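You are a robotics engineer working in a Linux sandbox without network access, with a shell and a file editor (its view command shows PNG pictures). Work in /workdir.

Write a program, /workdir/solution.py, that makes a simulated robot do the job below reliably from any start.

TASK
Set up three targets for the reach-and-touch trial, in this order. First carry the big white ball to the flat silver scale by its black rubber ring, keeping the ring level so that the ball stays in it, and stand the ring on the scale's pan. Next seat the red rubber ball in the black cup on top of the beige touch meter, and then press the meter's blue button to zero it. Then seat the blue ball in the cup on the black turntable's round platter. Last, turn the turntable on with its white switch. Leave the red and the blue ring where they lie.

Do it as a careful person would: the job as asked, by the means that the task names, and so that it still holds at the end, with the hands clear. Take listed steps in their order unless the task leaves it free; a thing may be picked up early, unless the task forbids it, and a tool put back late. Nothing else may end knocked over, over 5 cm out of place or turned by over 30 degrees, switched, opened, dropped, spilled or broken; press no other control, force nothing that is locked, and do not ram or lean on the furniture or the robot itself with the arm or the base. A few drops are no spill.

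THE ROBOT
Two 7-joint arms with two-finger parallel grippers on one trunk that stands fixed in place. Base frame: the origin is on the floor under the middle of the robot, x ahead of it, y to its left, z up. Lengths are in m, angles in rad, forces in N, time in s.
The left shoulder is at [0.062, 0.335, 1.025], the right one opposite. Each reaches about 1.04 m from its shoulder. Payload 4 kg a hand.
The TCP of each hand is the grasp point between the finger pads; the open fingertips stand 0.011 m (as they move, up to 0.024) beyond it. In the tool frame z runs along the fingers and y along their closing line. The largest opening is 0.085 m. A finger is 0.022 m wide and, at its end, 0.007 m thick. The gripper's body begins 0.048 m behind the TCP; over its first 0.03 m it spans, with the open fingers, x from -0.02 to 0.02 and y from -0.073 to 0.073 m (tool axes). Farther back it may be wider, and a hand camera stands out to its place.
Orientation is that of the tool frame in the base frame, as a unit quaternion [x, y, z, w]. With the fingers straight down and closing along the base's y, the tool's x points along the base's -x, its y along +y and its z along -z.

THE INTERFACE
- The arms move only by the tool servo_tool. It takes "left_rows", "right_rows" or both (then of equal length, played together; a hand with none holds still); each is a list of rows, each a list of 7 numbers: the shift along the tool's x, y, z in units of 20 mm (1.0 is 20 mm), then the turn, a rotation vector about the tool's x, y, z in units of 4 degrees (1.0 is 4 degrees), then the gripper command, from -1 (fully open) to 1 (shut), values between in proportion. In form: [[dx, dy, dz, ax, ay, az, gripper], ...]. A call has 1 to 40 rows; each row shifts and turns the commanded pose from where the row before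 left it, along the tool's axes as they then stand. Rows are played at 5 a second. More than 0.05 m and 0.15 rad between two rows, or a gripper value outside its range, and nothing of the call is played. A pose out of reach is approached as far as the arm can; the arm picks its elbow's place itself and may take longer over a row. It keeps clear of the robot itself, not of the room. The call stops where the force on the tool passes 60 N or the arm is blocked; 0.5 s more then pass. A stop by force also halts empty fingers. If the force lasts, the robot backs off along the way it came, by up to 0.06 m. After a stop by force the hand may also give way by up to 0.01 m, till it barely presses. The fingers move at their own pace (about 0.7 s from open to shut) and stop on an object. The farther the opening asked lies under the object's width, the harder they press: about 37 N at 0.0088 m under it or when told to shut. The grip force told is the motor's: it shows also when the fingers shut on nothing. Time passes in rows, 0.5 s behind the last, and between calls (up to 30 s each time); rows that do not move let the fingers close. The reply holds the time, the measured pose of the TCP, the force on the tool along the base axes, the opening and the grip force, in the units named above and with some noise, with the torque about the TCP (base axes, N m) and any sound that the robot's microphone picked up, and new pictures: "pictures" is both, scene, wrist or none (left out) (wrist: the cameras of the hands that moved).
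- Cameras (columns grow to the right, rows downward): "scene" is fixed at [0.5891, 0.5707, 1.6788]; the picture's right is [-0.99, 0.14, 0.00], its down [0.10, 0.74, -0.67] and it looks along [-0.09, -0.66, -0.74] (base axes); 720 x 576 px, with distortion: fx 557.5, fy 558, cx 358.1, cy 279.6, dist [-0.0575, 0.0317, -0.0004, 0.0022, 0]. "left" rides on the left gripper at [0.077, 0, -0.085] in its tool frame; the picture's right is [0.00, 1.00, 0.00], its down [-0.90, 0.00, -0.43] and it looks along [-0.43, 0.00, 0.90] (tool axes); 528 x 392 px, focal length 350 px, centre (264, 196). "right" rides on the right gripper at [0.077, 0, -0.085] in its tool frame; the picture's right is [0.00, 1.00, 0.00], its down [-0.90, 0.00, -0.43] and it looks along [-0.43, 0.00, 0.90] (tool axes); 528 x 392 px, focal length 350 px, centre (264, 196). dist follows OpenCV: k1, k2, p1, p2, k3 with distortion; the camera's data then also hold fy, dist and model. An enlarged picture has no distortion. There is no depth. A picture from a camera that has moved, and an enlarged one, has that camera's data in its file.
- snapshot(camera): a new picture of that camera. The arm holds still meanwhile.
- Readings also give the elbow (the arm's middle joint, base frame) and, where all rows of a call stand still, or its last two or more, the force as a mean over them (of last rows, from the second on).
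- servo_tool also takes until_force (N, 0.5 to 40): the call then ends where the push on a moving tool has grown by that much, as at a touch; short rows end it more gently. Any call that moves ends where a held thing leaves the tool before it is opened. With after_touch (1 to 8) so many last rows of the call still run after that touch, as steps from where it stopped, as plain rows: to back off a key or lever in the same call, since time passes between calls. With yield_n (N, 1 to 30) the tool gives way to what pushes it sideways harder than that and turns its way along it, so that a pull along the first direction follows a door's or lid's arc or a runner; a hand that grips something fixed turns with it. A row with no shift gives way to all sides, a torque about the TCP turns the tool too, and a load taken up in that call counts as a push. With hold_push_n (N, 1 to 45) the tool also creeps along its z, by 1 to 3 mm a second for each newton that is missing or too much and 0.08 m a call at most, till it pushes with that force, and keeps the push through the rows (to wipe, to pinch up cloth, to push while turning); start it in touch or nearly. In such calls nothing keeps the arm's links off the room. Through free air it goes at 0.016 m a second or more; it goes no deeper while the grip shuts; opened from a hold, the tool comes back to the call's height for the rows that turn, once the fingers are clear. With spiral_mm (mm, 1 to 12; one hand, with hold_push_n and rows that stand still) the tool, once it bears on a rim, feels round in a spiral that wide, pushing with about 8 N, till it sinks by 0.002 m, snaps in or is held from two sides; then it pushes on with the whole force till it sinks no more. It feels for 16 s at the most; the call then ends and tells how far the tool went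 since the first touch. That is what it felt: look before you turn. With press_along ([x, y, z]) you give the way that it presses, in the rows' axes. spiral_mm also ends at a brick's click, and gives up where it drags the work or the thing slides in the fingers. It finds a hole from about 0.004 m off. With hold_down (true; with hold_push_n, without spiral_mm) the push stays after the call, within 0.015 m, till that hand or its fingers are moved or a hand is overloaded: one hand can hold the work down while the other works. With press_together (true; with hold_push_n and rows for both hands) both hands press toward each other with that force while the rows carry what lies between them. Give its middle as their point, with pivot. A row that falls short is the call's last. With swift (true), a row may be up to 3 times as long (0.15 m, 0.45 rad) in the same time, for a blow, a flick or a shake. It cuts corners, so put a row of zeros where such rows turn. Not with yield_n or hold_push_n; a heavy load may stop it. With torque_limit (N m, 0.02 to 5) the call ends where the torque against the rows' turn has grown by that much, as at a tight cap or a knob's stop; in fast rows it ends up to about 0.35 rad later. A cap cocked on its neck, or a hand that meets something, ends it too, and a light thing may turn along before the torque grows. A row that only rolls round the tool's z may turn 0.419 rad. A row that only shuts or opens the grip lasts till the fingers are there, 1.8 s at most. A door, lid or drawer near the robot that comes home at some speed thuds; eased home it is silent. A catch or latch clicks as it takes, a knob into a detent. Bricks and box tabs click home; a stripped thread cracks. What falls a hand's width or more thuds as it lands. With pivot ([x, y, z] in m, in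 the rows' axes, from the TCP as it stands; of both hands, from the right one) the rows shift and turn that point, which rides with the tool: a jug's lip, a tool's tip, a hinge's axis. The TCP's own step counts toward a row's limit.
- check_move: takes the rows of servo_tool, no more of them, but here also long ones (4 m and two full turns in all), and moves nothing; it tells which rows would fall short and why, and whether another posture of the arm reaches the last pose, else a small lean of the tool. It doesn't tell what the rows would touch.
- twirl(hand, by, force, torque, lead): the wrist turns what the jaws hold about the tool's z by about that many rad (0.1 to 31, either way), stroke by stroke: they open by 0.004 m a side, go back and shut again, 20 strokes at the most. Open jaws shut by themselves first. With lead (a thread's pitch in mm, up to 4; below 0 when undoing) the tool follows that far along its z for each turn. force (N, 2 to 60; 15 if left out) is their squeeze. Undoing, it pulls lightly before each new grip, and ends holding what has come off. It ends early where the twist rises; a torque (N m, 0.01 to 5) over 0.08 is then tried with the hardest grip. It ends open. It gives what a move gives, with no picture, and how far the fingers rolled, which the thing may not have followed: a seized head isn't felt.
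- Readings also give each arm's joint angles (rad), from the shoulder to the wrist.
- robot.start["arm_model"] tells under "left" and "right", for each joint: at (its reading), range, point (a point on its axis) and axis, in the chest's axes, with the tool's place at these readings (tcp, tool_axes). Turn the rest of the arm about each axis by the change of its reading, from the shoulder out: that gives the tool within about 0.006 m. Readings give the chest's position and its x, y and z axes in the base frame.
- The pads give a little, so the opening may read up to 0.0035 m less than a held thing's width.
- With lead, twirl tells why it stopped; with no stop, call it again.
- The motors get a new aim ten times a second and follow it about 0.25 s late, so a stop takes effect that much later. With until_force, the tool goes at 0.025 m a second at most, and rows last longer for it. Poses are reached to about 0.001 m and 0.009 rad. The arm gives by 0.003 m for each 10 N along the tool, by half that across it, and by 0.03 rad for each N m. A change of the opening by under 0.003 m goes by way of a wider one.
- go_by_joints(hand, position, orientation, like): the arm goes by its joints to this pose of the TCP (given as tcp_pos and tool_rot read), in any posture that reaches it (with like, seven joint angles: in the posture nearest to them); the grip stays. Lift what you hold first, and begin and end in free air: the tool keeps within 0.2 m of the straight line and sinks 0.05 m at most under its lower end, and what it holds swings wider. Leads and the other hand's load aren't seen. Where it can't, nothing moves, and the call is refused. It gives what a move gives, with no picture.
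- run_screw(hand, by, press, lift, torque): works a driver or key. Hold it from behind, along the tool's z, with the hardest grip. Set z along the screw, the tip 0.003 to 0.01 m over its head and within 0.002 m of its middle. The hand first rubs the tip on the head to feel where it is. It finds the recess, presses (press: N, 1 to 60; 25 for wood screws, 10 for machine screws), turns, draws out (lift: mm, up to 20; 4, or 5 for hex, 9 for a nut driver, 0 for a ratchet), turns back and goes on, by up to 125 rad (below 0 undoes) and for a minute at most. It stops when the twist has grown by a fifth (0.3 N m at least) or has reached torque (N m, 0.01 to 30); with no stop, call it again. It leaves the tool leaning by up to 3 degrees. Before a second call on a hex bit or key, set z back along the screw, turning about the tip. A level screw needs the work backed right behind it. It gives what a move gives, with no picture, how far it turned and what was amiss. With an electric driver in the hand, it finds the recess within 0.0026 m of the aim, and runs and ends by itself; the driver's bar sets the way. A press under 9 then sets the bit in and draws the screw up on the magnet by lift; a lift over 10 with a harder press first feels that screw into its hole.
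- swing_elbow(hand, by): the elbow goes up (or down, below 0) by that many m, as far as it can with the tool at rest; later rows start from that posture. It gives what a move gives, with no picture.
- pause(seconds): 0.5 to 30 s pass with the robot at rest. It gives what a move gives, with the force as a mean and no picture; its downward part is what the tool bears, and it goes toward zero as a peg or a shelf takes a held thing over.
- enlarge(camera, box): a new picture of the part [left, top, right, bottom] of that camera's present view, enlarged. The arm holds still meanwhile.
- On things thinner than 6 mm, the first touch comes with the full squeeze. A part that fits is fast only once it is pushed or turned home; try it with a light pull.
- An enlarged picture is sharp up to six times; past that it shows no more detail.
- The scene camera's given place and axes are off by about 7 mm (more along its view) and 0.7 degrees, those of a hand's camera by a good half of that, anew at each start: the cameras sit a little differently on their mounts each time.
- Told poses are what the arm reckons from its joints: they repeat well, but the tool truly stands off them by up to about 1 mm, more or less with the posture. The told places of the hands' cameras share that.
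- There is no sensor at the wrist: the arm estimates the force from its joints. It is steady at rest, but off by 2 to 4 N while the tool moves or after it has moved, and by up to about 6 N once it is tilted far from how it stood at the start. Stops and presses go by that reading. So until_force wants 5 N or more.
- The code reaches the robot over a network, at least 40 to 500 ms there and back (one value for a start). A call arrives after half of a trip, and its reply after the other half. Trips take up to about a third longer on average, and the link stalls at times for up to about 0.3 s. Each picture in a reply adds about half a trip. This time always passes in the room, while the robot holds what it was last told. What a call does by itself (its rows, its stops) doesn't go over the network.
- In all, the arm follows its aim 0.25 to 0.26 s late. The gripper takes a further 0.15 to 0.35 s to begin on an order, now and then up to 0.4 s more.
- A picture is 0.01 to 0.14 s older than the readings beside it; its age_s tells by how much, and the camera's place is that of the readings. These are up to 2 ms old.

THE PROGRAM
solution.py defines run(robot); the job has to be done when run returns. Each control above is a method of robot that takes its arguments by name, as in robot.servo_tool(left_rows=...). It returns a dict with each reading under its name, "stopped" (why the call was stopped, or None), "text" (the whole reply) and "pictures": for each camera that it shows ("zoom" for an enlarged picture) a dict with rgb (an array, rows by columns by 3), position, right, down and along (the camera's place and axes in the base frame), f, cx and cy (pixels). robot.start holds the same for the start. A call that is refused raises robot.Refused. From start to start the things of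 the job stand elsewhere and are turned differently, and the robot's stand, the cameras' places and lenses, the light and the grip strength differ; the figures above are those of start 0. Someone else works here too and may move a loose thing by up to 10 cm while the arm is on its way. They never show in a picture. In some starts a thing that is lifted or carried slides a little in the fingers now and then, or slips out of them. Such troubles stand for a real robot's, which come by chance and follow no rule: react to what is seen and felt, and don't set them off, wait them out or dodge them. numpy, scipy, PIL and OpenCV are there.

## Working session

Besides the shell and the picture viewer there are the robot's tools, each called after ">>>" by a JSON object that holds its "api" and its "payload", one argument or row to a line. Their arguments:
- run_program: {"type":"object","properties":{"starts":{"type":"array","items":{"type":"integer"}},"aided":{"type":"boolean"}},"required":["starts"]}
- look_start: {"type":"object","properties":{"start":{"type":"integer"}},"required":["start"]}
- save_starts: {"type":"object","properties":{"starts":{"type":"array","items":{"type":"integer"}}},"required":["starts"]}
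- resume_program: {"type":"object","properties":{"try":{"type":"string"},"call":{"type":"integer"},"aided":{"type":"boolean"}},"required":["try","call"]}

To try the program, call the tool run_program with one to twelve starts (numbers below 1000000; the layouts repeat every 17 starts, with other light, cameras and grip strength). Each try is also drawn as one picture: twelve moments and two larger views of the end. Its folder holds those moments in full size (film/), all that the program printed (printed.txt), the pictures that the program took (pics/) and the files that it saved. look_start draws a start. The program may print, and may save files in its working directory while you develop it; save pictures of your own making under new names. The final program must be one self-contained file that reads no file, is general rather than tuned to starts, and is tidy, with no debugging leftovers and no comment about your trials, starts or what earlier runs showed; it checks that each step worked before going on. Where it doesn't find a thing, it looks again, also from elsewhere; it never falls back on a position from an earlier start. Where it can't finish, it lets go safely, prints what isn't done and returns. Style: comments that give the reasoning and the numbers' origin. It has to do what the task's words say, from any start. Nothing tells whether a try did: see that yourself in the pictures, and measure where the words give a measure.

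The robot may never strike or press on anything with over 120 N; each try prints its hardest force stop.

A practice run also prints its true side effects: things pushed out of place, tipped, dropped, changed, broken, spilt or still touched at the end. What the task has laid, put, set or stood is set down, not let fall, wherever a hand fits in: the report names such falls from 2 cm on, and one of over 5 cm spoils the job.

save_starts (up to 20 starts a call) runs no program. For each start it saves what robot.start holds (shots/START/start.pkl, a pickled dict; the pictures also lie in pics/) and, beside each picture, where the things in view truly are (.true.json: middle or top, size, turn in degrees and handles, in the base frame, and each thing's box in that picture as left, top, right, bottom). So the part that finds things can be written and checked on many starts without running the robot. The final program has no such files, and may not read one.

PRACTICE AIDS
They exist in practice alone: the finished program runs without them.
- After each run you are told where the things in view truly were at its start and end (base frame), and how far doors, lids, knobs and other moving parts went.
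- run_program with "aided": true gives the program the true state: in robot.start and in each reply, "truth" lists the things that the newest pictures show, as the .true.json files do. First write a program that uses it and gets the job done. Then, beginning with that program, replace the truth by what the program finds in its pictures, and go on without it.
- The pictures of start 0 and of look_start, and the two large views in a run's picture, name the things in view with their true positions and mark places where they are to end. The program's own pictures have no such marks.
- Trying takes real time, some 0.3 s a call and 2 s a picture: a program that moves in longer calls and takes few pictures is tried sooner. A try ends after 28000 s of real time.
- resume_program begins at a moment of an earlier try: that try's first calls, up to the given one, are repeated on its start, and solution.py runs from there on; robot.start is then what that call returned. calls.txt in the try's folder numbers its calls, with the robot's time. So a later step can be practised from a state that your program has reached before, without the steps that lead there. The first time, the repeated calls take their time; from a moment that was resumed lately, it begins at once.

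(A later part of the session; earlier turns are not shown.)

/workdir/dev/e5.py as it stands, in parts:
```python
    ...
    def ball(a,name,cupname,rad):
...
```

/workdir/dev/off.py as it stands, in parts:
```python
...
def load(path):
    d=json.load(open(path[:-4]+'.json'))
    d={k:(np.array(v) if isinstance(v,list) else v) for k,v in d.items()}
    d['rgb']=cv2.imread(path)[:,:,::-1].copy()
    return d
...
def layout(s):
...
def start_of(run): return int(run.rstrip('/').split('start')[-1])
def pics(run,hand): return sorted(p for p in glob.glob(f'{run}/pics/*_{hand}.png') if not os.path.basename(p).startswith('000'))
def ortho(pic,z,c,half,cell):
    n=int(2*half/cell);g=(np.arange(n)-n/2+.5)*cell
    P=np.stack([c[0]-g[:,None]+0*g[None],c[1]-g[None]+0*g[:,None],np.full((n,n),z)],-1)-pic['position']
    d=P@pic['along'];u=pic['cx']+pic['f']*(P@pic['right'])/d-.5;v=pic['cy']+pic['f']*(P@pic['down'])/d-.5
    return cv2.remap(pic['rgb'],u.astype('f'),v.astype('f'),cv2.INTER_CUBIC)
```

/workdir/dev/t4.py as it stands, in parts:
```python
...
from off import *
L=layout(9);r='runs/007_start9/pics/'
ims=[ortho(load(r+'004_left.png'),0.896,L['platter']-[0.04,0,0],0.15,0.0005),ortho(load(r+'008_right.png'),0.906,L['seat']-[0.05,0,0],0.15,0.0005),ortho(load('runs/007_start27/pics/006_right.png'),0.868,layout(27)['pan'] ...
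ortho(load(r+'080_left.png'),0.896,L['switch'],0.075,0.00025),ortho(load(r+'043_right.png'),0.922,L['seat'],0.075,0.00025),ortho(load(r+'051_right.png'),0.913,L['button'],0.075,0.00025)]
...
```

View /workdir/dev/v.png

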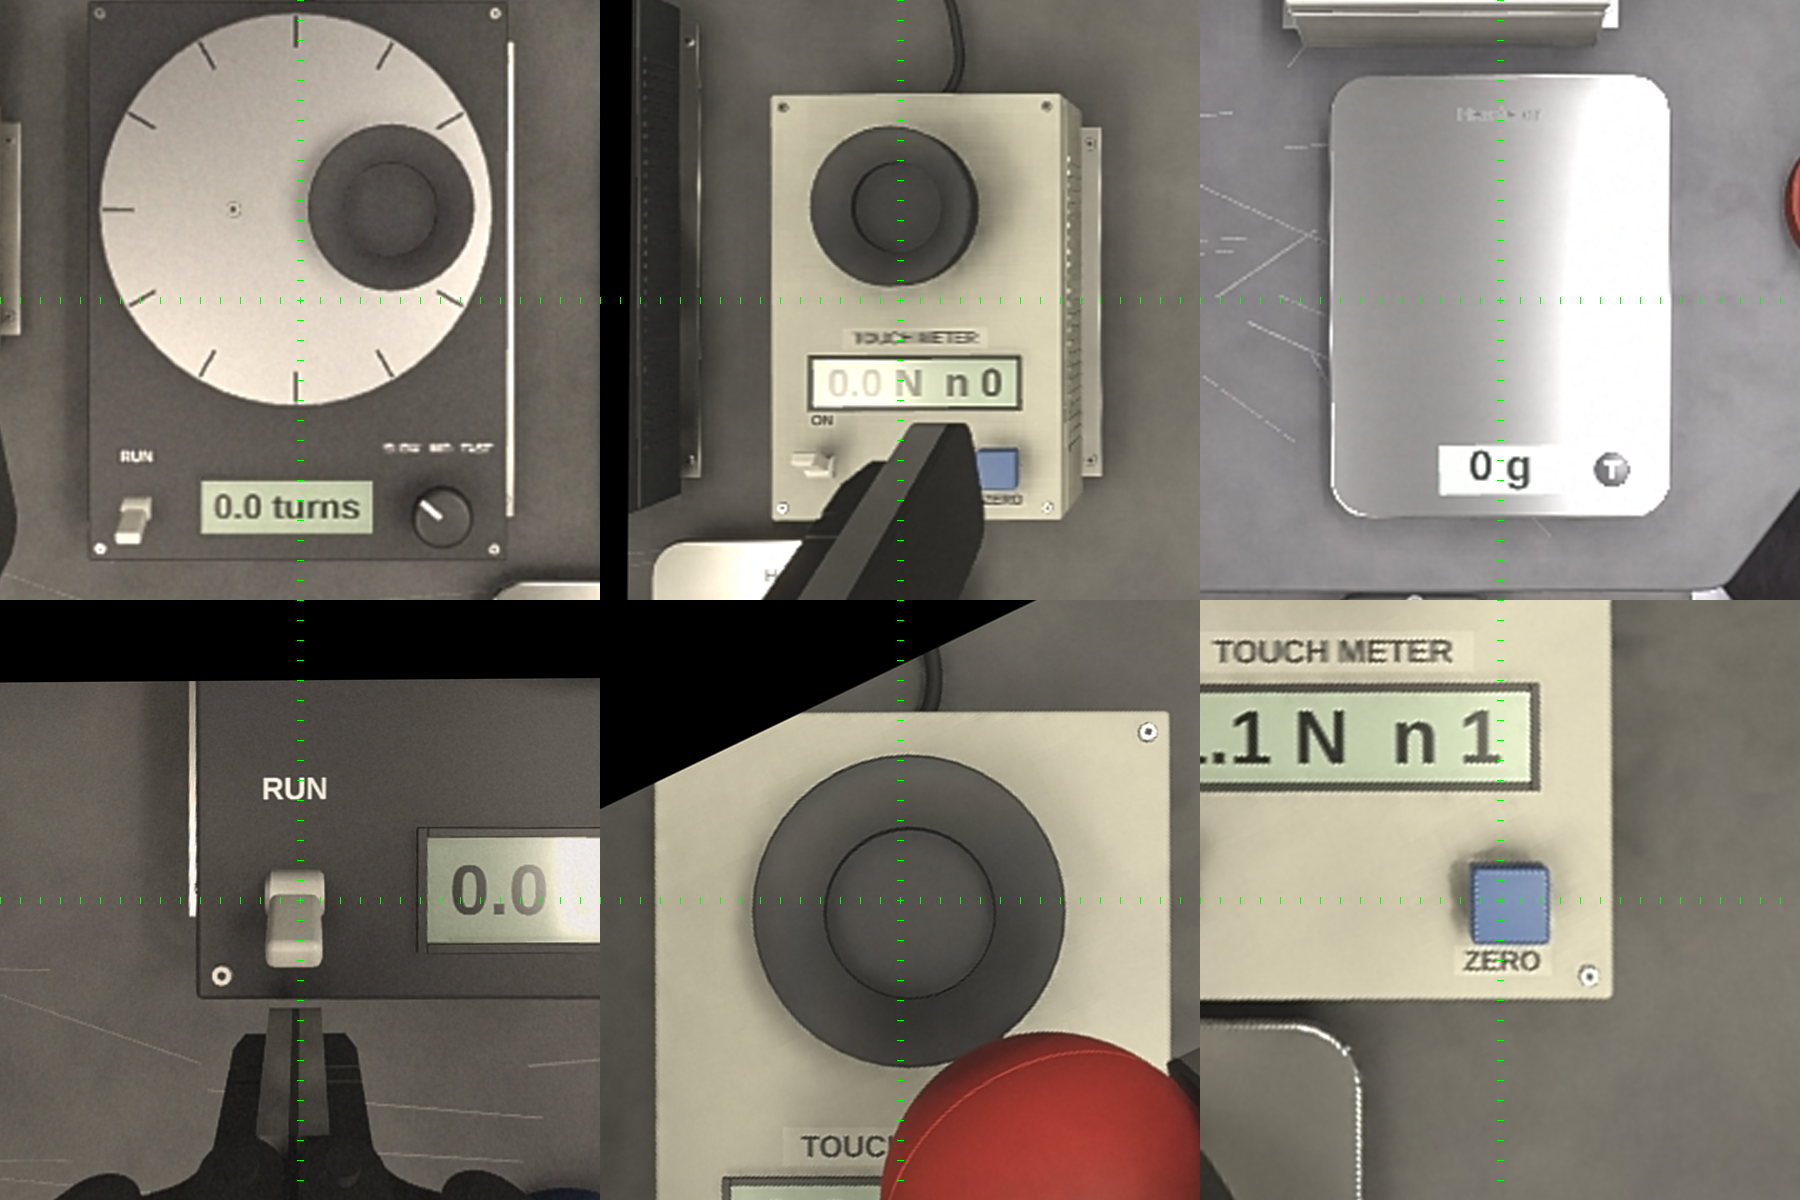

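```bash
cd /workdir; cat > dev/p_head.py <<'E'
"""Sets up the three targets of the reach-and-touch trial.

The hand cameras survey the table. The right hand carries the white ball by its ring to
the scale, seats the red ball on the touch meter and zeroes the meter; the left hand seats
the blue ball on the turntable and switches that on. Each thing is looked at again just
before the hand gets to it, and each step is checked before the next one begins.

Lengths are in m, forces in N. Yaw and pitch are in degrees. Sizes of things were measured
in rectified pictures and by touch; their places always come from the present pictures.
"""
from collections import namedtuple

import cv2
import numpy as np
from scipy.optimize import least_squares
from scipy.spatial.transform import Rotation

UP = np.array([0.0, 0.0, 1.0])
TABLE = 0.85                        # height of the table's top

WHITE_RADIUS = 0.05
WHITE_ON_RING = 0.052               # from the ring's foot to the middle of the white ball
RING_RADIUS, RING_HEIGHT = 0.0395, 0.014
BALL_RADIUS = {"red": 0.030, "blue": 0.028}

SCALE_HALF = np.array([0.11, 0.085])    # half its length and half its width
PAN_TOP = TABLE + 0.018
PAN_SHIFT = 0.018                   # the pan's middle lies this far behind the scale's
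SCALE_PANEL = 0.086                 # display and tare button lie this far before it

CUP_RADIUS = 0.039                  # outside; both cups are alike
METER_RIM, METER_SEAT = TABLE + 0.072, TABLE + 0.067    # seat: where the ball's foot rests
BUTTON_TOP, BUTTON_SIDE = TABLE + 0.063, 0.02
BUTTON_FROM_CUP = np.array([-0.131, -0.045])            # in the meter's axes (x backward)

DECK_TOP, PLATTER_TOP = TABLE + 0.046, TABLE + 0.056    # the turntable's lid and platter
PLATTER_RADIUS, CUP_ORBIT = 0.095, 0.045
PLATTER_RIM, PLATTER_SEAT = TABLE + 0.069, TABLE + 0.063
DISPLAY_FROM_PLATTER = np.array([-0.148, 0.004])        # in the turntable's axes
DISPLAY_HALF = np.array([0.013, 0.043])
SWITCH_FROM_PLATTER = np.array([-0.148, 0.080])         # the lever's pivot


class Trouble(Exception):
    """A step could not be done, or did not work."""


def heading(yaw):
    return np.array([np.cos(np.radians(yaw)), np.sin(np.radians(yaw)), 0.0])


def bearing(vector):
    return np.degrees(np.arctan2(vector[1], vector[0]))


def at_height(point, z):
    return np.array([point[0], point[1], z])


def apart(a, b):
    """The distance of two points as seen from above."""
    return np.hypot(a[0] - b[0], a[1] - b[1])


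def offset(origin, yaw, local):
    """Points given by x and y in a thing's own axes, in the base frame."""
    return origin + np.asarray(local) @ np.array([heading(yaw), heading(yaw + 90)])


E
cat > dev/p_see.py <<'E'
# ---------------------------------------------------------------------------- seeing

# The left finger in its camera's picture when open, with 15 px for the mount's error.
FINGER_PIXELS = np.array([[0, 300], [80, 238], [165, 238], [165, 335], [130, 392], [0, 392]])

Scale = namedtuple("Scale", "middle yaw pan")
Meter = namedtuple("Meter", "cup button yaw")
Turntable = namedtuple("Turntable", "platter cup switch yaw")


class View:
    """A hand camera's picture. Pixels that fingers or other things hide are NaN."""

    def __init__(self, picture, balance, mount):
        self.focal = picture["f"]
        self.middle = np.array([picture["cx"], picture["cy"]]) - 0.5
        self.told_origin = np.array(picture["position"])
        self.told_axes = np.column_stack([picture[k] for k in ("right", "down", "along")])
        self.origin = self.told_origin + self.told_axes @ mount[:3]
        self.axes = self.told_axes @ Rotation.from_rotvec(mount[3:]).as_matrix()
        # A little blur against the grain; the added 4 keeps ratios of dark pixels calm.
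        self.rgb = (cv2.GaussianBlur(picture["rgb"].astype("f"), (0, 0), 0.8) + 4) / balance
        fingers = np.zeros(self.rgb.shape[:2], np.uint8)
        cv2.fillPoly(fingers, [FINGER_PIXELS], 1)
        self.rgb[(fingers | fingers[:, ::-1]) > 0] = np.nan

    @property
    def light(self):
        """The log of the brightness, so that differences don't depend on the exposure."""
        return np.log(self.rgb.mean(axis=2))

    def tint(self, colour):
        """How far red or blue stands out: 0 for grey, 1 for the pure colour."""
        red, green, blue = np.moveaxis(self.rgb, 2, 0)
        if colour == "red":
            return 1 - np.maximum(green, blue) / red
        return 1 - (red + green) / (2 * blue)

    def pixels(self, points):
        local = (points - self.origin) @ self.axes
        return self.middle + self.focal * local[..., :2] / np.maximum(local[..., 2:], 1e-3)

    def sample(self, image, points):
        where = self.pixels(points).astype("f")
        rows = where.reshape(-1, where.shape[-2], 2)
        values = cv2.remap(image, rows, None, cv2.INTER_LINEAR, borderValue=np.nan)
        return values.reshape(where.shape[:-1])

    def grid(self, near, half, cell, z, yaw=0):
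        """A square of points at height z, laid out along a thing's axes."""
        steps = np.arange(-half, half + cell / 2, cell)
        local = np.stack(np.meshgrid(steps, steps, indexing="ij"), axis=-1)
        return offset(at_height(near, z), yaw, local)

    def aim(self, z):
        """The point at height z in the middle of the picture."""
        along = self.axes[:, 2]
        return self.origin + along * (z - self.origin[2]) / along[2]

    def hide(self, spheres):
        for *centre, radius in spheres:
            corners = self.pixels(self.outline(np.array(centre), radius, solid=True))
            cv2.fillPoly(self.rgb, [corners.astype(np.int32)], (np.nan,) * 3)

    def outline(self, centres, radius, solid, count=24):
        """Points round level discs, or round the silhouettes of balls if solid."""
        turn = np.linspace(0, 2 * np.pi, count, endpoint=False)[:, None]
        centres = centres[..., None, :]
        if not solid:
            return centres + radius * np.hstack([np.cos(turn), np.sin(turn), 0 * turn])
        sight = centres - self.origin
        distance = np.linalg.norm(sight, axis=-1, keepdims=True)
        across = np.cross(sight, self.axes[:, 0])
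        across /= np.linalg.norm(across, axis=-1, keepdims=True)
        rim = across * np.cos(turn) + np.cross(sight / distance, across) * np.sin(turn)
        return centres + rim * radius / np.sqrt(np.maximum(1 - (radius / distance) ** 2, 0.1))


def mean_of_seen(values, least):
    """The mean over the last axis, or -1 where less than that share of it is seen."""
    seen = np.isfinite(values)
    mean = np.nansum(values, axis=-1) / np.maximum(seen.sum(axis=-1), 1)
    return np.where(seen.mean(axis=-1) >= least, mean, -1)


def fit_outline(view, guess, radius, solid, sign):
    """Fits a level disc or a ball of known radius to the edges near a guess.

    sign is 1 for a thing brighter than what lies round it, -1 for a darker one and 0 for
    either. Gives the centre and the share of the seen outline that edges bear out.
    """
    centre, light = np.array(guess, float), view.light
    for band in (0.2, 0.1, 0.05):
        sizes = radius * (1 + np.linspace(-band, band, 41))
        rings = np.array([view.outline(centre, size, solid, 72) for size in sizes])
        pixel = np.linalg.norm(centre - view.origin) / view.focal
        fall = -np.gradient(view.sample(light, rings), sizes / pixel, axis=0)
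        fall = sign * fall if sign else np.abs(fall)
        seen = np.flatnonzero(np.isfinite(fall).all(axis=0))
        # The grain makes steps of about 1 % a pixel; a true edge makes several.
        sharp = seen[fall[:, seen].max(axis=0) > 0.015]
        if len(sharp) < 20:
            return centre, 0.0
        rays = rings[fall[:, sharp].argmax(axis=0), sharp] - view.origin
        rays /= np.linalg.norm(rays, axis=1, keepdims=True)

        def misses(place):
            if solid:
                away = np.cross(rays, place - view.origin)
            else:
                hits = view.origin + rays * (centre[2] - view.origin[2]) / rays[:, 2:]
                away = hits[:, :2] - place
            return (np.linalg.norm(away, axis=1) - radius) / pixel

        free = 3 if solid else 2
        fit = least_squares(misses, centre[:free], loss="cauchy", x_scale=0.001)
        centre[:free] = fit.x
    return centre, np.sum(np.abs(fit.fun) < 1.2) / len(seen)


def find_round(view, z, radius, solid, sign, near=None, within=0.45):
    """All discs or balls of this size at about this height, the clearest first."""
    places = view.grid(view.aim(z) if near is None else near, within, radius / 9, z)
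    light = view.light
    inside = view.sample(light, view.outline(places, 0.87 * radius, solid))
    outside = view.sample(light, view.outline(places, 1.13 * radius, solid))
    # Each direction counts alike once its step reaches 20 %: a few strong ones are no circle.
    score = mean_of_seen(np.clip(sign * (inside - outside) / 0.2, -1, 1), 0.6)
    found = []
    for _ in range(5):
        best = np.unravel_index(score.argmax(), score.shape)
        if score[best] < 0.4:
            break
        centre, support = fit_outline(view, places[best], radius, solid, sign)
        # A ball's distance follows from its size in the picture, to within some 3 %.
        if support > 0.6 and abs(centre[2] - z) < 0.005 + 0.04 * (view.origin[2] - z):
            found.append(centre)
        score[np.linalg.norm(places - places[best], axis=-1) < radius] = -1
    return found


def find_white_ball(view, foot=TABLE):
    found = find_round(view, foot + WHITE_ON_RING, WHITE_RADIUS, True, 1)
    return found[0] if found else None


def patches(view, colour, z, least_tint):
    """The coloured patches of a picture, laid on height z: middle, area and girth.

    The girth is the radius of the largest circle in the patch, and the middle is that
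    circle's. So a ball is told from an empty ring, even where the two touch.
    """
    cell = 0.001
    places = view.grid(view.aim(z), min(0.4, view.origin[2] - z), cell, z)
    tint = view.sample(view.tint(colour), places)
    mask = (tint > least_tint).astype(np.uint8)
    # Glints and seams leave gaps of a few mm.
    mask = cv2.morphologyEx(mask, cv2.MORPH_CLOSE, cv2.getStructuringElement(2, (9, 9)))
    depth = cv2.distanceTransform(mask, cv2.DIST_L2, cv2.DIST_MASK_PRECISE) * cell
    count, labels, stats, _ = cv2.connectedComponentsWithStats(mask)
    for label in range(1, count):
        area = stats[label, cv2.CC_STAT_AREA] * cell ** 2
        if area > 1e-4:
            own = np.where(labels == label, depth, 0)
            yield places[own >= own.max() - cell].mean(axis=0), area, own.max()


def find_small_ball(view, colour, foot=TABLE):
    """The middle of the red or blue ball. Nothing else of its colour is half as thick."""
    radius = BALL_RADIUS[colour]
    thick = [(girth, middle) for middle, _, girth in patches(view, colour, foot + radius, 0.25)
             if 0.75 * radius < girth < 2 * radius]
    return max(thick, key=lambda patch: patch[0])[1] if thick else None


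def find_buttons(view):
    """Blue patches that have the zero button's size; glare leaves it only a pale tint."""
    return [middle for middle, area, girth in patches(view, "blue", BUTTON_TOP, 0.14)
            if 0.6 < area / BUTTON_SIDE ** 2 < 2.2 and girth > 0.35 * BUTTON_SIDE]


def find_cups(view, rim, near=None, within=0.45):
    return find_round(view, rim, CUP_RADIUS, False, -1, near, within)


def find_meter(view):
    """The meter is the black cup that has a blue button at the right distance."""
    for button in find_buttons(view):
        for cup in find_cups(view, METER_RIM, button, 0.16):
            if abs(apart(cup, button) - np.linalg.norm(BUTTON_FROM_CUP)) < 0.008:
                return Meter(cup, button, bearing(button - cup) - bearing(BUTTON_FROM_CUP))
    return None


def find_switch(view, near, yaw):
    """The pivot of the white lever that stands out from the black lid near this place."""
    places = view.grid(near, 0.03, 0.0005, DECK_TOP + 0.008, yaw)
    light = view.sample(view.light, places)
    # The lever and its foot show as 24 x 14 mm; lettering, screws and glints are thinner.
    white = (light > np.nanmedian(light) + 0.35).astype(np.uint8)
    white = cv2.morphologyEx(white, cv2.MORPH_OPEN, np.ones((13, 13), np.uint8))
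    count, labels = cv2.connectedComponents(white)
    blots = [places[labels == label] for label in range(1, count)]
    middles = [blot.mean(axis=0) for blot in blots if 1e-4 < len(blot) * 0.0005 ** 2 < 6e-4]
    # While it is off, the lever leans forward, which puts the blot 4 mm before the pivot.
    pivots = [at_height(middle, DECK_TOP) + 0.004 * heading(yaw) for middle in middles]
    return min((p for p in pivots if apart(p, near) < 0.015),
               key=lambda p: apart(p, near), default=None)


def find_turntable(view):
    """A bright platter with a cup on it; the display on the lid tells where its front is."""
    yaws = np.arange(-180, 180, 0.5)
    edge = np.array([[x, y] for x in (-1, 1) for y in np.linspace(-0.9, 0.9, 10)]
                    + [[x, y] for x in (-0.5, 0, 0.5) for y in (-1, 1)])
    margin = 0.003 * np.where(np.abs(edge) == 1, edge, 0)
    for platter in find_round(view, PLATTER_TOP, PLATTER_RADIUS, False, 1):
        lid = at_height(platter, DECK_TOP)
        inside, outside = (
            view.sample(view.light, np.array([offset(
                lid, yaw, DISPLAY_FROM_PLATTER + edge * DISPLAY_HALF + side * margin)
                for yaw in yaws])) for side in (-1, 1))
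        score = mean_of_seen(np.clip((inside - outside) / 0.4, -1, 1), 0.7)
        if score.max() < 0.5:
            continue
        yaw = bearing(sum(heading(yaw) for yaw in yaws[score > score.max() - 0.05]))
        cups = [cup for cup in find_cups(view, PLATTER_RIM, platter, 0.06)
                if abs(apart(cup, platter) - CUP_ORBIT) < 0.008]
        if cups:
            return Turntable(platter, cups[0], offset(lid, yaw, SWITCH_FROM_PLATTER), yaw)
    return None


def find_scale(view, meter, before=None):
    """The scale, by its four edges: its polished top shows anything from white to grey."""
    cell, light = 0.002, view.light
    length, width = np.round(SCALE_HALF / cell).astype(int)
    near, half = (view.aim(PAN_TOP), 0.36) if before is None else (before.middle, 0.25)
    yaws = np.arange(-90, 90, 2.0) if before is None else before.yaw + np.arange(-40, 41, 2.0)
    best = (0.6, None, None)
    for yaw in yaws:
        places = view.grid(near, half, cell, PAN_TOP, yaw)
        flat = view.sample(light, places)
        steps = [np.abs(np.gradient(flat, axis=axis)) for axis in (0, 1)]
        sides = []
        for axis, reach, span in ((0, length, width), (1, width, length)):
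            # Edges that run the right way; a hidden one counts as half an edge.
            edges = np.clip((steps[axis] - steps[1 - axis]) / 0.04, 0, 1)
            edges = np.nan_to_num(edges, nan=0.45)
            side = 2 * (span - 8) + 1                   # without the rounded corners
            edges = cv2.blur(edges, (side, 1) if axis == 0 else (1, side))
            sides += [np.roll(edges, shift, axis) for shift in (-reach, reach)]
        # Within them the top is smooth, and on the whole no darker than the table.
        inner = (2 * width - 15, 2 * length - 15)
        rough = cv2.blur(np.nan_to_num(np.maximum(*steps) > 0.1).astype("f"), inner)
        seen = cv2.blur(np.isfinite(flat).astype("f"), inner)
        level = cv2.blur(np.nan_to_num(flat), inner)
        score = 0.75 * np.mean(sides, axis=0) + 0.25 * np.min(sides, axis=0) - rough
        score[(seen < 0.4) | (level < -0.2)] = 0
        # The meter's top has nearly the same outline.
        meter_middle = offset(at_height(meter.cup, PAN_TOP), meter.yaw, [-0.055, 0])
        score[np.linalg.norm(places - meter_middle, axis=-1) < 0.13] = 0
        score[:length] = score[-length:] = score[:, :width] = score[:, -width:] = 0
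        if score.max() > best[0]:
            best = (score.max(), places[np.unravel_index(score.argmax(), score.shape)], yaw)
    _, middle, yaw = best
    DBG['scale']=best[0]
    if middle is None:
        return None
    if before is None:
        # The front end is the one with the sharp print of the display and the tare button.
        detail = np.abs(light - cv2.GaussianBlur(light, (0, 0), 2))
        panel = np.stack(np.meshgrid(np.linspace(-0.01, 0.01, 15) - SCALE_PANEL,
                                     np.linspace(-0.066, 0.03, 60)), axis=-1).reshape(-1, 2)
        front, back = (mean_of_seen(view.sample(detail, offset(middle, yaw + turn, panel)), 0.5)
                       for turn in (0, 180))
        DBG['fb']=(front,back)
        if min(front, back) < 0:
            return None
        yaw += 180 * (back > front)
    return Scale(middle, yaw, offset(middle, yaw, [PAN_SHIFT, 0]))


DBG={}
E
cat > dev/t5.py <<'E'
import sys,time,warnings;sys.path.insert(0,'dev')
from off import *
exec(open('dev/p_head.py').read()+open('dev/p_see.py').read())
def e(a,b): return 'None' if a is None else str(((a-b)*1000).round(0).astype(int))
for run in ['runs/006_start0']+sorted(glob.glob('runs/007*')):
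    s=start_of(run);L=layout(s)
    for h in('left','right'):
        if h=='right' and s in(2,5,15,23): continue
        P=pics(run,h);bal=np.median(load(P[0])['rgb'][:240].reshape(-1,3),axis=0).astype('f')+4
        for p in P[:2]:
            t=time.time();v=View(load(p),bal,np.zeros(6));DBG.clear()
            m=find_meter(v);tt=find_turntable(v);sc=find_scale(v,Meter(L['seat'],L['button'],0))
            print(s,os.path.basename(p),'W',e(find_white_ball(v),L['white']),'R',e(find_small_ball(v,'red'),L['red']),'B',e(find_small_ball(v,'blue'),L['blue']),
              'M',m and (e(m.cup,L['seat']),e(m.button,L['button']),round(m.yaw%360)),'T',tt and (e(tt.cup,L['cup']),e(tt.switch,L['switch']),round(tt.yaw,1),e(find_switch(v,tt.switch,tt.yaw),L['switch'])),
              'S',sc and (e(sc.pan,L['pan']),sc.yaw),{k:np.round(x,3) for k,x in DBG.items()},round(time.time()-t,1))
E
python dev/t5.py 2>&1 | sed 's/np.float64//g; s/np.float32//g'
```

```text
0 002_left.png W [-486  461  -12] R None B [-2  0  0] M None T None S None {'scale': (0.6)} 2.0
0 004_left.png W None R None B [10  0  0] M None T ('[ 3 -3  5]', '[ 3 -1  1]', (-0.5), '[ 3 -3  1]') S None {'scale': (0.6)} 2.0
0 006_right.png W None R [-7 10  0] B [ 0 -8  0] M None T None S ('[2 3 0]', (0.0)) {'scale': (0.968), 'fb': array([0.087, 0.007])} 2.0
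0 008_right.png W [-1  4  5] R [3 8 0] B None M ('[7 7 5]', '[2 3 0]', 1) T None S None {'scale': (0.626), 'fb': array([ 0.086, -1.   ])} 2.2
13 002_left.png W None R None B [-1  3  0] M ('[-113   91    5]', '[0 1 0]', 63) T None S None {'scale': (0.698), 'fb': array([-1.   ,  0.008])} 2.1
13 004_left.png W None R None B [6 3 0] M ('[-1 17  5]', '[-2  1  0]', 6) T None S None {'scale': (0.6)} 2.5
13 007_right.png W None R [-7 10  0] B [ -4 -10   0] M None T None S ('[-4  1  0]', (0.0)) {'scale': (0.833), 'fb': array([0.096, 0.006])} 2.3
13 008_right.png W [-3  3 -2] R [4 5 0] B None M None T None S None {'scale': (0.6)} 2.3
15 002_left.png W None R None B [6 3 0] M None T None S None {'scale': (0.6)} 2.5
15 004_left.png W None R None B None M None T ('[5 0 5]', '[6 2 1]', (-0.5), 'None') S None {'scale': (0.6)} 2.7
2 002_left.png W None R None B [2 6 0] M None T None S None {'scale': (0.6)} 2.8
2 004_left.png W None R None B None M None T ('[1 2 5]', '[2 3 1]', (-0.5), '[1 2 1]') S None {'scale': (0.6)} 2.3
23 002_left.png W None R None B [-3  1  0] M None T None S ('[-2  4  0]', (0.0)) {'scale': (0.962), 'fb': array([0.075, 0.002])} 2.5
23 004_left.png W None R None B [9 3 0] M ('[0 1 5]', '[0 8 0]', 357) T ('[1 2 5]', '[1 3 1]', (-0.5), '[2 1 1]') S None {'scale': (0.6)} 2.4
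27 002_left.png W None R None B [4 5 0] M None T None S None {'scale': (0.6)} 1.9
27 004_left.png W None R None B [13  4  0] M None T ('[7 3 5]', '[7 4 1]', (0.0), '[6 3 1]') S None {'scale': (0.6)} 2.0
27 006_right.png W None R [-2  6  0] B [-1 -7  0] M None T None S ('[ 1 -1  0]', (0.0)) {'scale': (0.966), 'fb': array([0.085, 0.006])} 2.1
27 008_right.png W [1 0 6] R [5 2 0] B None M None T None S None {'scale': (0.624), 'fb': array([ 0.093, -1.   ])} 2.0
4 002_left.png W None R None B [2 5 0] M None T None S None {'scale': (0.6)} 1.8
4 004_left.png W None R None B [12  5  0] M None T ('[5 2 5]', '[6 4 1]', (-0.5), '[3 3 1]') S None {'scale': (0.6)} 2.1
4 006_right.png W None R [ 0 14  0] B [-1 -1  0] M None T None S ('[1 8 0]', (0.0)) {'scale': (0.95), 'fb': array([0.049, 0.013])} 1.9
4 008_right.png W [1 6 3] R [7 8 0] B None M ('[1 8 5]', '[0 5 0]', 1) T None S None {'scale': (0.646), 'fb': array([-1.  ,  0.01])} 2.0
5 002_left.png W None R None B [ 4 -6  0] M None T None S None {'scale': (0.821), 'fb': array([-1.   ,  0.002])} 1.9
5 004_left.png W None R None B None M None T ('[ 4 -6  5]', '[ 4 -5  1]', (-0.5), '[ 5 -8  1]') S None {'scale': (0.6)} 2.1
9 002_left.png W None R None B [4 2 0] M None T None S None {'scale': (0.787), 'fb': array([-1.   ,  0.005])} 2.2
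9 004_left.png W None R None B None M None T ('[5 1 5]', '[5 3 1]', (-0.5), '[-1  2  1]') S None {'scale': (0.6)} 2.1
9 006_right.png W [-4 -1 -4] R [-4  5  0] B [ -4 -18   0] M ('[-111 -191    5]', '[-7 -2  0]', 262) T None S ('[-6 -4  0]', (2.0)) {'scale': (0.718), 'fb': array([0.049, 0.016])} 2.3
9 008_right.png W [-3 -3 -5] R [ 7 -2  0] B None M None T None S None {'scale': (0.6)} 1.9
```

```bash
cd /workdir; ls -la dev | tail -20; cat > dev/t6.py <<'E'
import sys,time,warnings;sys.path.insert(0,'dev')
from off import *
src=open('dev/p_head.py').read()+open('dev/p_see.py').read()
src=src.replace("        # A ball's distance follows","        print('     cand',radius,round(float(score[best]),2),round(support,2),centre)\n        # A ball's distance follows")
exec(src)
for run,p,fn in [('006_start0','002_left','w'),('007_start13','002_left','m'),('007_start13','004_left','mt'),('007_start13','008_right','m'),('007_start9','006_right','m'),('006_start0','008_right','m'),('007_start27','008_right','m')]:
    s=start_of(run);L=layout(s);h=p.split('_')[1]
    P=pics('runs/'+run,h);bal=np.median(load(P[0])['rgb'][:240].reshape(-1,3),axis=0).astype('f')+4
    v=View(load(f'runs/{run}/pics/{p}.png'),bal,np.zeros(6));print(run,p,bal,L['seat'],L['platter'])
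    if 'w' in fn: find_white_ball(v)
    if 'm' in fn: print('  buttons',find_buttons(v));find_meter(v)
    if 't' in fn: find_turntable(v)
E
python dev/t6.py
```

```text
-rw-r--r-- 1 agent agent    2129 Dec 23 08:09 e3.py
-rw-r--r-- 1 agent agent    1395 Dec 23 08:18 e4.py
-rw-r--r-- 1 agent agent    6450 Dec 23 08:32 e5.py
-rw-r--r-- 1 agent agent    5048 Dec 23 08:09 lib0.py
-rw-r--r-- 1 agent agent 3698773 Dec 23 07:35 m0.png
-rw-r--r-- 1 agent agent 3687915 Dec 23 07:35 m1.png
-rw-r--r-- 1 agent agent 3097463 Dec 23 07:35 m2.png
-rw-r--r-- 1 agent agent     978 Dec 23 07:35 mont.py
-rw-r--r-- 1 agent agent    1477 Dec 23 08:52 off.py
-rw-r--r-- 1 agent agent    2643 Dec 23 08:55 p_head.py
-rw-r--r-- 1 agent agent   14221 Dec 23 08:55 p_see.py
-rwxr-xr-x 1 agent agent     300 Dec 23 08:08 pr.sh
-rw-r--r-- 1 agent agent    1555 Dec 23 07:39 t1.py
-rw-r--r-- 1 agent agent     722 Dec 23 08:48 t2.py
-rw-r--r-- 1 agent agent     571 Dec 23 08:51 t3.py
-rw-r--r-- 1 agent agent     742 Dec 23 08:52 t4.py
-rw-r--r-- 1 agent agent    1165 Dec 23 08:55 t5.py
-rw-r--r-- 1 agent agent     598 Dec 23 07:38 tile.py
-rw-r--r-- 1 agent agent 2129550 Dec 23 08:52 v.png
-rw-r--r-- 1 agent agent 3024139 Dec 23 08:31 v2.png
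006_start0 002_left [115. 110. 111.] [ 0.81  -0.07   0.917] [0.825 0.19  0.906]
     cand 0.05 0.68 0.31 [ 0.4635 -0.031   0.9473]
     cand 0.05 0.61 0.0 [0.3959 0.1784 1.3149]
     cand 0.05 0.48 0.25 [0.3098 0.2977 0.8992]
     cand 0.05 0.45 0.64 [0.2735 0.1413 0.89  ]
     cand 0.05 0.43 0.39 [0.5426 0.1751 0.9586]
007_start13 002_left [87. 92. 96.] [ 0.76  -0.02   0.917] [0.775 0.24  0.906]
  buttons [array([ 0.6287, -0.064 ,  0.913 ])]
     cand 0.039 0.62 0.62 [0.6468 0.0711 0.922 ]
     cand 0.039 0.45 0.51 [0.6115 0.1017 0.922 ]
     cand 0.039 0.42 0.48 [ 0.6341 -0.0296  0.922 ]
007_start13 004_left [87. 92. 96.] [ 0.76  -0.02   0.917] [0.775 0.24  0.906]
  buttons [array([ 0.627, -0.064,  0.913])]
     cand 0.039 0.99 0.72 [ 0.7593 -0.0034  0.922 ]
     cand 0.039 0.53 0.46 [0.7658 0.1019 0.922 ]
     cand 0.039 0.48 0.49 [ 0.7211 -0.0122  0.922 ]
     cand 0.039 0.43 0.42 [0.6767 0.0613 0.922 ]
     cand 0.039 0.43 0.43 [0.7044 0.1019 0.922 ]
     cand 0.095 1.0 0.53 [0.7765 0.2424 0.906 ]
     cand 0.095 0.89 0.24 [ 0.7264 -0.0367  0.906 ]
     cand 0.095 0.66 0.29 [0.742  0.4717 0.906 ]
     cand 0.095 0.53 0.15 [0.5901 0.1389 0.906 ]
     cand 0.095 0.45 0.33 [0.8489 0.4505 0.906 ]
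007_start13 008_right [128. 130. 132.] [ 0.76  -0.02   0.917] [0.775 0.24  0.906]
  buttons []
007_start9 006_right [129. 123. 114.] [ 0.71  -0.02   0.917] [0.725 0.24  0.906]
  buttons [array([ 0.5719, -0.0668,  0.913 ])]
     cand 0.039 0.69 0.38 [ 0.4694 -0.2133  0.922 ]
     cand 0.039 0.68 0.65 [ 0.5989 -0.2107  0.922 ]
     cand 0.039 0.57 0.42 [0.6489 0.0797 0.922 ]
     cand 0.039 0.51 0.32 [0.5528 0.0812 0.922 ]
     cand 0.039 0.49 0.36 [ 0.5017 -0.0077  0.922 ]
006_start0 008_right [133. 127. 127.] [ 0.81  -0.07   0.917] [0.825 0.19  0.906]
  buttons [array([ 0.6811, -0.1115,  0.913 ])]
     cand 0.039 1.0 0.62 [ 0.8166 -0.0634  0.922 ]
     cand 0.039 0.76 0.67 [ 0.5795 -0.2685  0.922 ]
     cand 0.039 0.63 0.56 [0.8317 0.0331 0.922 ]
     cand 0.039 0.59 0.47 [0.6967 0.0357 0.922 ]
     cand 0.039 0.54 0.43 [0.7417 0.0344 0.922 ]
007_start27 008_right [141. 137. 140.] [ 0.81  -0.07   0.917] [0.825 0.19  0.906]
  buttons [array([ 0.6799, -0.1146,  0.913 ])]
     cand 0.039 1.0 0.57 [ 0.8117 -0.0689  0.922 ]
     cand 0.039 0.8 0.54 [ 0.5816 -0.2724  0.922 ]
     cand 0.039 0.63 0.46 [0.6928 0.0331 0.922 ]
     cand 0.039 0.54 0.49 [0.8385 0.0326 0.922 ]
     cand 0.039 0.54 0.36 [0.752  0.0332 0.922 ]
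```

```bash
cd /workdir; python - <<'E'
s=open('dev/p_see.py').read()
s=s.replace("for band in (0.2, 0.1, 0.05):","for band in bands:").replace("def fit_outline(view, guess, radius, solid, sign):","def fit_outline(view, guess, radius, solid, sign, bands=(0.12, 0.07, 0.04)):")
a=s.index("    found = []\n    for _ in range(5):");b=s.index("def find_white_ball")
s=s[:a]+'''    found = []
    while score.max() > 0.85:
        own = np.linalg.norm(places - places[score == score.max()][0], axis=-1) < radius
        guess = places[own & (score > score.max() - 0.04)].mean(axis=0)
        centre, support = fit_outline(view, guess, radius, solid, sign)
        # A ball's distance follows from its size in the picture, to within some 3 %.
        if support > 0.45 and abs(centre[2] - z) < 0.006 + 0.04 * (view.origin[2] - z):
            found.append(centre)
        score[own] = -1
    return found


'''+s[b:]
s=s.replace("np.linalg.norm(BUTTON_FROM_CUP)) < 0.008","np.linalg.norm(BUTTON_FROM_CUP)) < 0.012")
open('dev/p_see.py','w').write(s)
E
python dev/t5.py 2>&1 | sed 's/np.float64//g; s/np.float32//g; s/ [A-Z] None//g' | cut -c1-190
cat > dev/t7.py <<'E'
import sys,time,warnings;sys.path.insert(0,'dev')
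from off import *
exec(open('dev/p_head.py').read()+open('dev/p_see.py').read())
for run in ['runs/006_start0']+['runs/007_start%d'%s for s in (4,9,13,27)]:
    s=start_of(run);L=layout(s);P=pics(run,'right');bal=np.median(load(P[0])['rgb'][:240].reshape(-1,3),axis=0).astype('f')+4
    S=[]
    for p in P[1:6]:
        v=View(load(p),bal,np.zeros(6));c=find_white_ball(v)
        if c is None: c,sup=fit_outline(v,L['white'],0.05,True,1);print('  (not found)',sup)
        print(s,os.path.basename(p),((c-L['white'])*1000).round(1),fit_outline(v,c,0.05,True,1)[1])
        S.append((v.told_origin,v.told_axes,(c-v.origin)@v.axes))
    for use in ([1,2],[1,2,3],[1,2,3,4],[0,1,2,3,4]):
        def res(x):
            r=[x[:3]/0.0025,x[3:6]/0.005,[(x[8]-0.902)/0.001]]
            for o,A,c in [S[i] for i in use]:
                e=(x[6:]-o)@A-(x[:3]+c+np.cross(x[3:6],c))
                d=np.linalg.norm(c);n=c/d;par=e@n
                r+=[(e-par*n)/0.0006,[par/(0.0006+0.03*d*d)]]
            return np.concatenate(r)
        f=least_squares(res,np.r_[np.zeros(6),L['white']],x_scale=0.001)
        print('   ',use,'ball err',((f.x[6:]-L['white'])*1000).round(1),'t',(f.x[:3]*1000).round(1),'r',np.degrees(f.x[3:6]).round(2),'cost',round(f.cost,1))
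E
python dev/t7.py
```

```text
0 002_left.png B [-2  0  0] {'scale': (0.6)} 2.0
0 004_left.png B [10  0  0] T ('[ 3 -3  5]', '[ 3 -1  1]', (-0.5), '[ 3 -3  1]') {'scale': (0.6)} 2.0
0 006_right.png R [-7 10  0] B [ 0 -8  0] S ('[2 3 0]', (0.0)) {'scale': (0.968), 'fb': array([0.087, 0.007])} 1.9
0 008_right.png W [-1  4  4] R [3 8 0] M ('[2 3 5]', '[2 3 0]', 360) {'scale': (0.626), 'fb': array([ 0.086, -1.   ])} 1.9
13 002_left.png B [-1  3  0] {'scale': (0.698), 'fb': array([-1.   ,  0.008])} 1.9
13 004_left.png B [6 3 0] M ('[-1  1  5]', '[-2  1  0]', 360) T ('[2 2 5]', '[2 5 1]', (-0.2), '[0 4 1]') {'scale': (0.6)} 2.0
13 007_right.png R [-7 10  0] B [ -4 -10   0] S ('[-4  1  0]', (0.0)) {'scale': (0.833), 'fb': array([0.096, 0.006])} 1.9
13 008_right.png W [-3  3 -2] R [4 5 0] {'scale': (0.6)} 1.8
15 002_left.png B [6 3 0] {'scale': (0.6)} 1.8
15 004_left.png T ('[5 0 5]', '[6 2 1]', (-0.5), 'None') {'scale': (0.6)} 1.9
2 002_left.png B [2 6 0] {'scale': (0.6)} 1.8
2 004_left.png T ('[1 2 5]', '[2 3 1]', (-0.5), '[1 2 1]') {'scale': (0.6)} 1.8
23 002_left.png B [-3  1  0] S ('[-2  4  0]', (0.0)) {'scale': (0.962), 'fb': array([0.075, 0.002])} 1.8
23 004_left.png B [9 3 0] M ('[-5 13  5]', '[0 8 0]', 3) T ('[1 2 5]', '[1 3 1]', (-0.5), '[2 1 1]') {'scale': (0.6)} 1.5
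27 002_left.png B [4 5 0] {'scale': (0.6)} 1.3
27 004_left.png B [13  4  0] T ('[7 3 5]', '[7 4 1]', (0.0), '[6 3 1]') {'scale': (0.6)} 1.3
27 006_right.png R [-2  6  0] B [-1 -7  0] S ('[ 1 -1  0]', (0.0)) {'scale': (0.966), 'fb': array([0.085, 0.006])} 1.3
27 008_right.png W [1 0 6] R [5 2 0] M ('[2 1 5]', '[1 0 0]', 0) {'scale': (0.624), 'fb': array([ 0.093, -1.   ])} 1.3
4 002_left.png B [2 5 0] {'scale': (0.6)} 1.3
4 004_left.png B [12  5  0] T ('[5 2 5]', '[6 4 1]', (-0.5), '[3 3 1]') {'scale': (0.6)} 1.4
4 006_right.png R [ 0 14  0] B [-1 -1  0] S ('[1 8 0]', (0.0)) {'scale': (0.95), 'fb': array([0.049, 0.013])} 1.6
4 008_right.png W [1 6 3] R [7 8 0] M ('[1 8 5]', '[0 5 0]', 1) {'scale': (0.646), 'fb': array([-1.  ,  0.01])} 1.5
5 002_left.png B [ 4 -6  0] {'scale': (0.821), 'fb': array([-1.   ,  0.002])} 1.5
5 004_left.png T ('[ 4 -6  5]', '[ 4 -5  1]', (-0.5), '[ 5 -8  1]') {'scale': (0.6)} 1.6
9 002_left.png B [4 2 0] {'scale': (0.787), 'fb': array([-1.   ,  0.005])} 1.5
9 004_left.png T ('[5 1 5]', '[5 3 1]', (-0.5), '[-1  2  1]') {'scale': (0.6)} 1.7
9 006_right.png W [-4 -1 -3] R [-4  5  0] B [ -4 -18   0] S ('[-6 -4  0]', (2.0)) {'scale': (0.718), 'fb': array([0.049, 0.016])} 1.5
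9 008_right.png W [-4 -3 -5] R [ 7 -2  0] {'scale': (0.6)} 1.5
0 008_right.png [-0.6  3.5  4.1] 1.0
0 009_right.png [2.6 2.2 3.7] 1.0
0 010_right.png [-2.8  3.9  3.8] 1.0
0 012_right.png [-4.1  1.7  4.3] 0.9636363636363636
0 016_right.png [-3.6  1.   4.2] 0.9782608695652174
    [1, 2] ball err [-0.9  0.2  0.4] t [2.8 1.8 2.4] r [-0.1   0.15  0.  ] cost 1.8
    [1, 2, 3] ball err [-1.   0.1  0.2] t [2.9 1.7 3.2] r [-0.13  0.13 -0.01] cost 2.1
    [1, 2, 3, 4] ball err [-1.   0.   0.2] t [2.6 1.6 3.4] r [-0.14  0.21 -0.06] cost 2.5
    [0, 1, 2, 3, 4] ball err [-1.1  0.1  0.1] t [2.6 2.3 3.4] r [ 0.08  0.17 -0.3 ] cost 3.7
4 008_right.png [0.8 6.4 2.8] 0.9861111111111112
4 009_right.png [1.1 3.1 3.2] 1.0
4 010_right.png [-1.9  2.6  2.9] 0.9722222222222222
4 012_right.png [-2.4  0.3  2.2] 0.9859154929577465
4 016_right.png [-2.1 -0.1  2. ] 0.9148936170212766
    [1, 2] ball err [-0.1  1.3  0.3] t [1.7 0.2 1.9] r [-0.01  0.09 -0.  ] cost 0.8
    [1, 2, 3] ball err [ 0.2  1.1 -0.2] t [ 1.4 -0.3  2.7] r [-0.06  0.18 -0.  ] cost 1.9
    [1, 2, 3, 4] ball err [ 0.3  1.1 -0.2] t [ 0.9 -0.6  2.9] r [-0.11  0.28 -0.04] cost 2.4
    [0, 1, 2, 3, 4] ball err [ 0.3  1.1 -0.3] t [ 0.  -0.7  2.8] r [-0.14  0.58  0.08] cost 4.0
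9 008_right.png [-3.5 -2.7 -4.7] 0.9861111111111112
9 009_right.png [-3.5 -0.4 -4.8] 1.0
9 010_right.png [-0.9 -4.1 -4.9] 1.0
9 011_right.png [ 1.1 -0.9 -4.8] 0.9861111111111112
9 015_right.png [ 1.  -0.1 -5.2] 0.9803921568627451
    [1, 2] ball err [-0.3 -0.9 -0.5] t [-0.7 -2.5 -3. ] r [ 0.13 -0.04 -0.  ] cost 1.9
    [1, 2, 3] ball err [-0.2 -0.8 -0. ] t [-0.9 -2.1 -3.7] r [ 0.19 -0.03 -0.  ] cost 2.3
    [1, 2, 3, 4] ball err [-0.3 -0.7  0. ] t [-0.6 -2.  -4.2] r [ 0.23 -0.11  0.03] cost 2.8
    [0, 1, 2, 3, 4] ball err [-0.2 -0.7  0. ] t [-0.4 -2.1 -4.2] r [ 0.17 -0.17  0.07] cost 2.9
13 008_right.png [-3.1  3.  -1.9] 1.0
13 009_right.png [-2.   2.6 -2.1] 1.0
13 010_right.png [-2.3 -0.5 -2. ] 1.0
13 012_right.png [-1.   0.5 -2.5] 0.9861111111111112
13 016_right.png [-0.6  0.5 -3. ] 0.9795918367346939
    [1, 2] ball err [-0.5  1.  -0.2] t [ 0.7 -1.6 -1.3] r [ 0.09  0.04 -0.  ] cost 0.5
    [1, 2, 3] ball err [-0.3  1.  -0.2] t [ 0.3 -1.7 -1.3] r [ 0.1   0.09 -0.  ] cost 0.9
    [1, 2, 3, 4] ball err [-0.3  1.  -0.2] t [-0.1 -1.9 -1.5] r [ 0.08  0.17 -0.04] cost 1.2
    [0, 1, 2, 3, 4] ball err [-0.3  1.  -0.3] t [-0.5 -1.8 -1.5] r [ 0.12  0.29 -0.02] cost 1.5
27 008_right.png [1.1 0.4 6.4] 1.0
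27 009_right.png [0.7 0.1 6.1] 1.0
27 010_right.png [-1.4  2.1  4.7] 1.0
27 012_right.png [-3.3  0.6  5.2] 0.9859154929577465
27 016_right.png [-2.9  0.7  4.5] 0.9347826086956522
    [1, 2] ball err [-1.4  0.   0.6] t [0.8 1.5 3.5] r [-0.08  0.04 -0.  ] cost 1.9
    [1, 2, 3] ball err [-1.7  0.1  0.8] t [1.2 1.8 3.5] r [-0.06 -0.03  0.01] cost 2.6
    [1, 2, 3, 4] ball err [-1.7  0.1  0.8] t [1.3 1.9 3.3] r [-0.04 -0.05  0.02] cost 2.7
    [0, 1, 2, 3, 4] ball err [-1.7  0.1  0.9] t [1.8 1.4 3.3] r [-0.18 -0.22  0.01] cost 3.5
```

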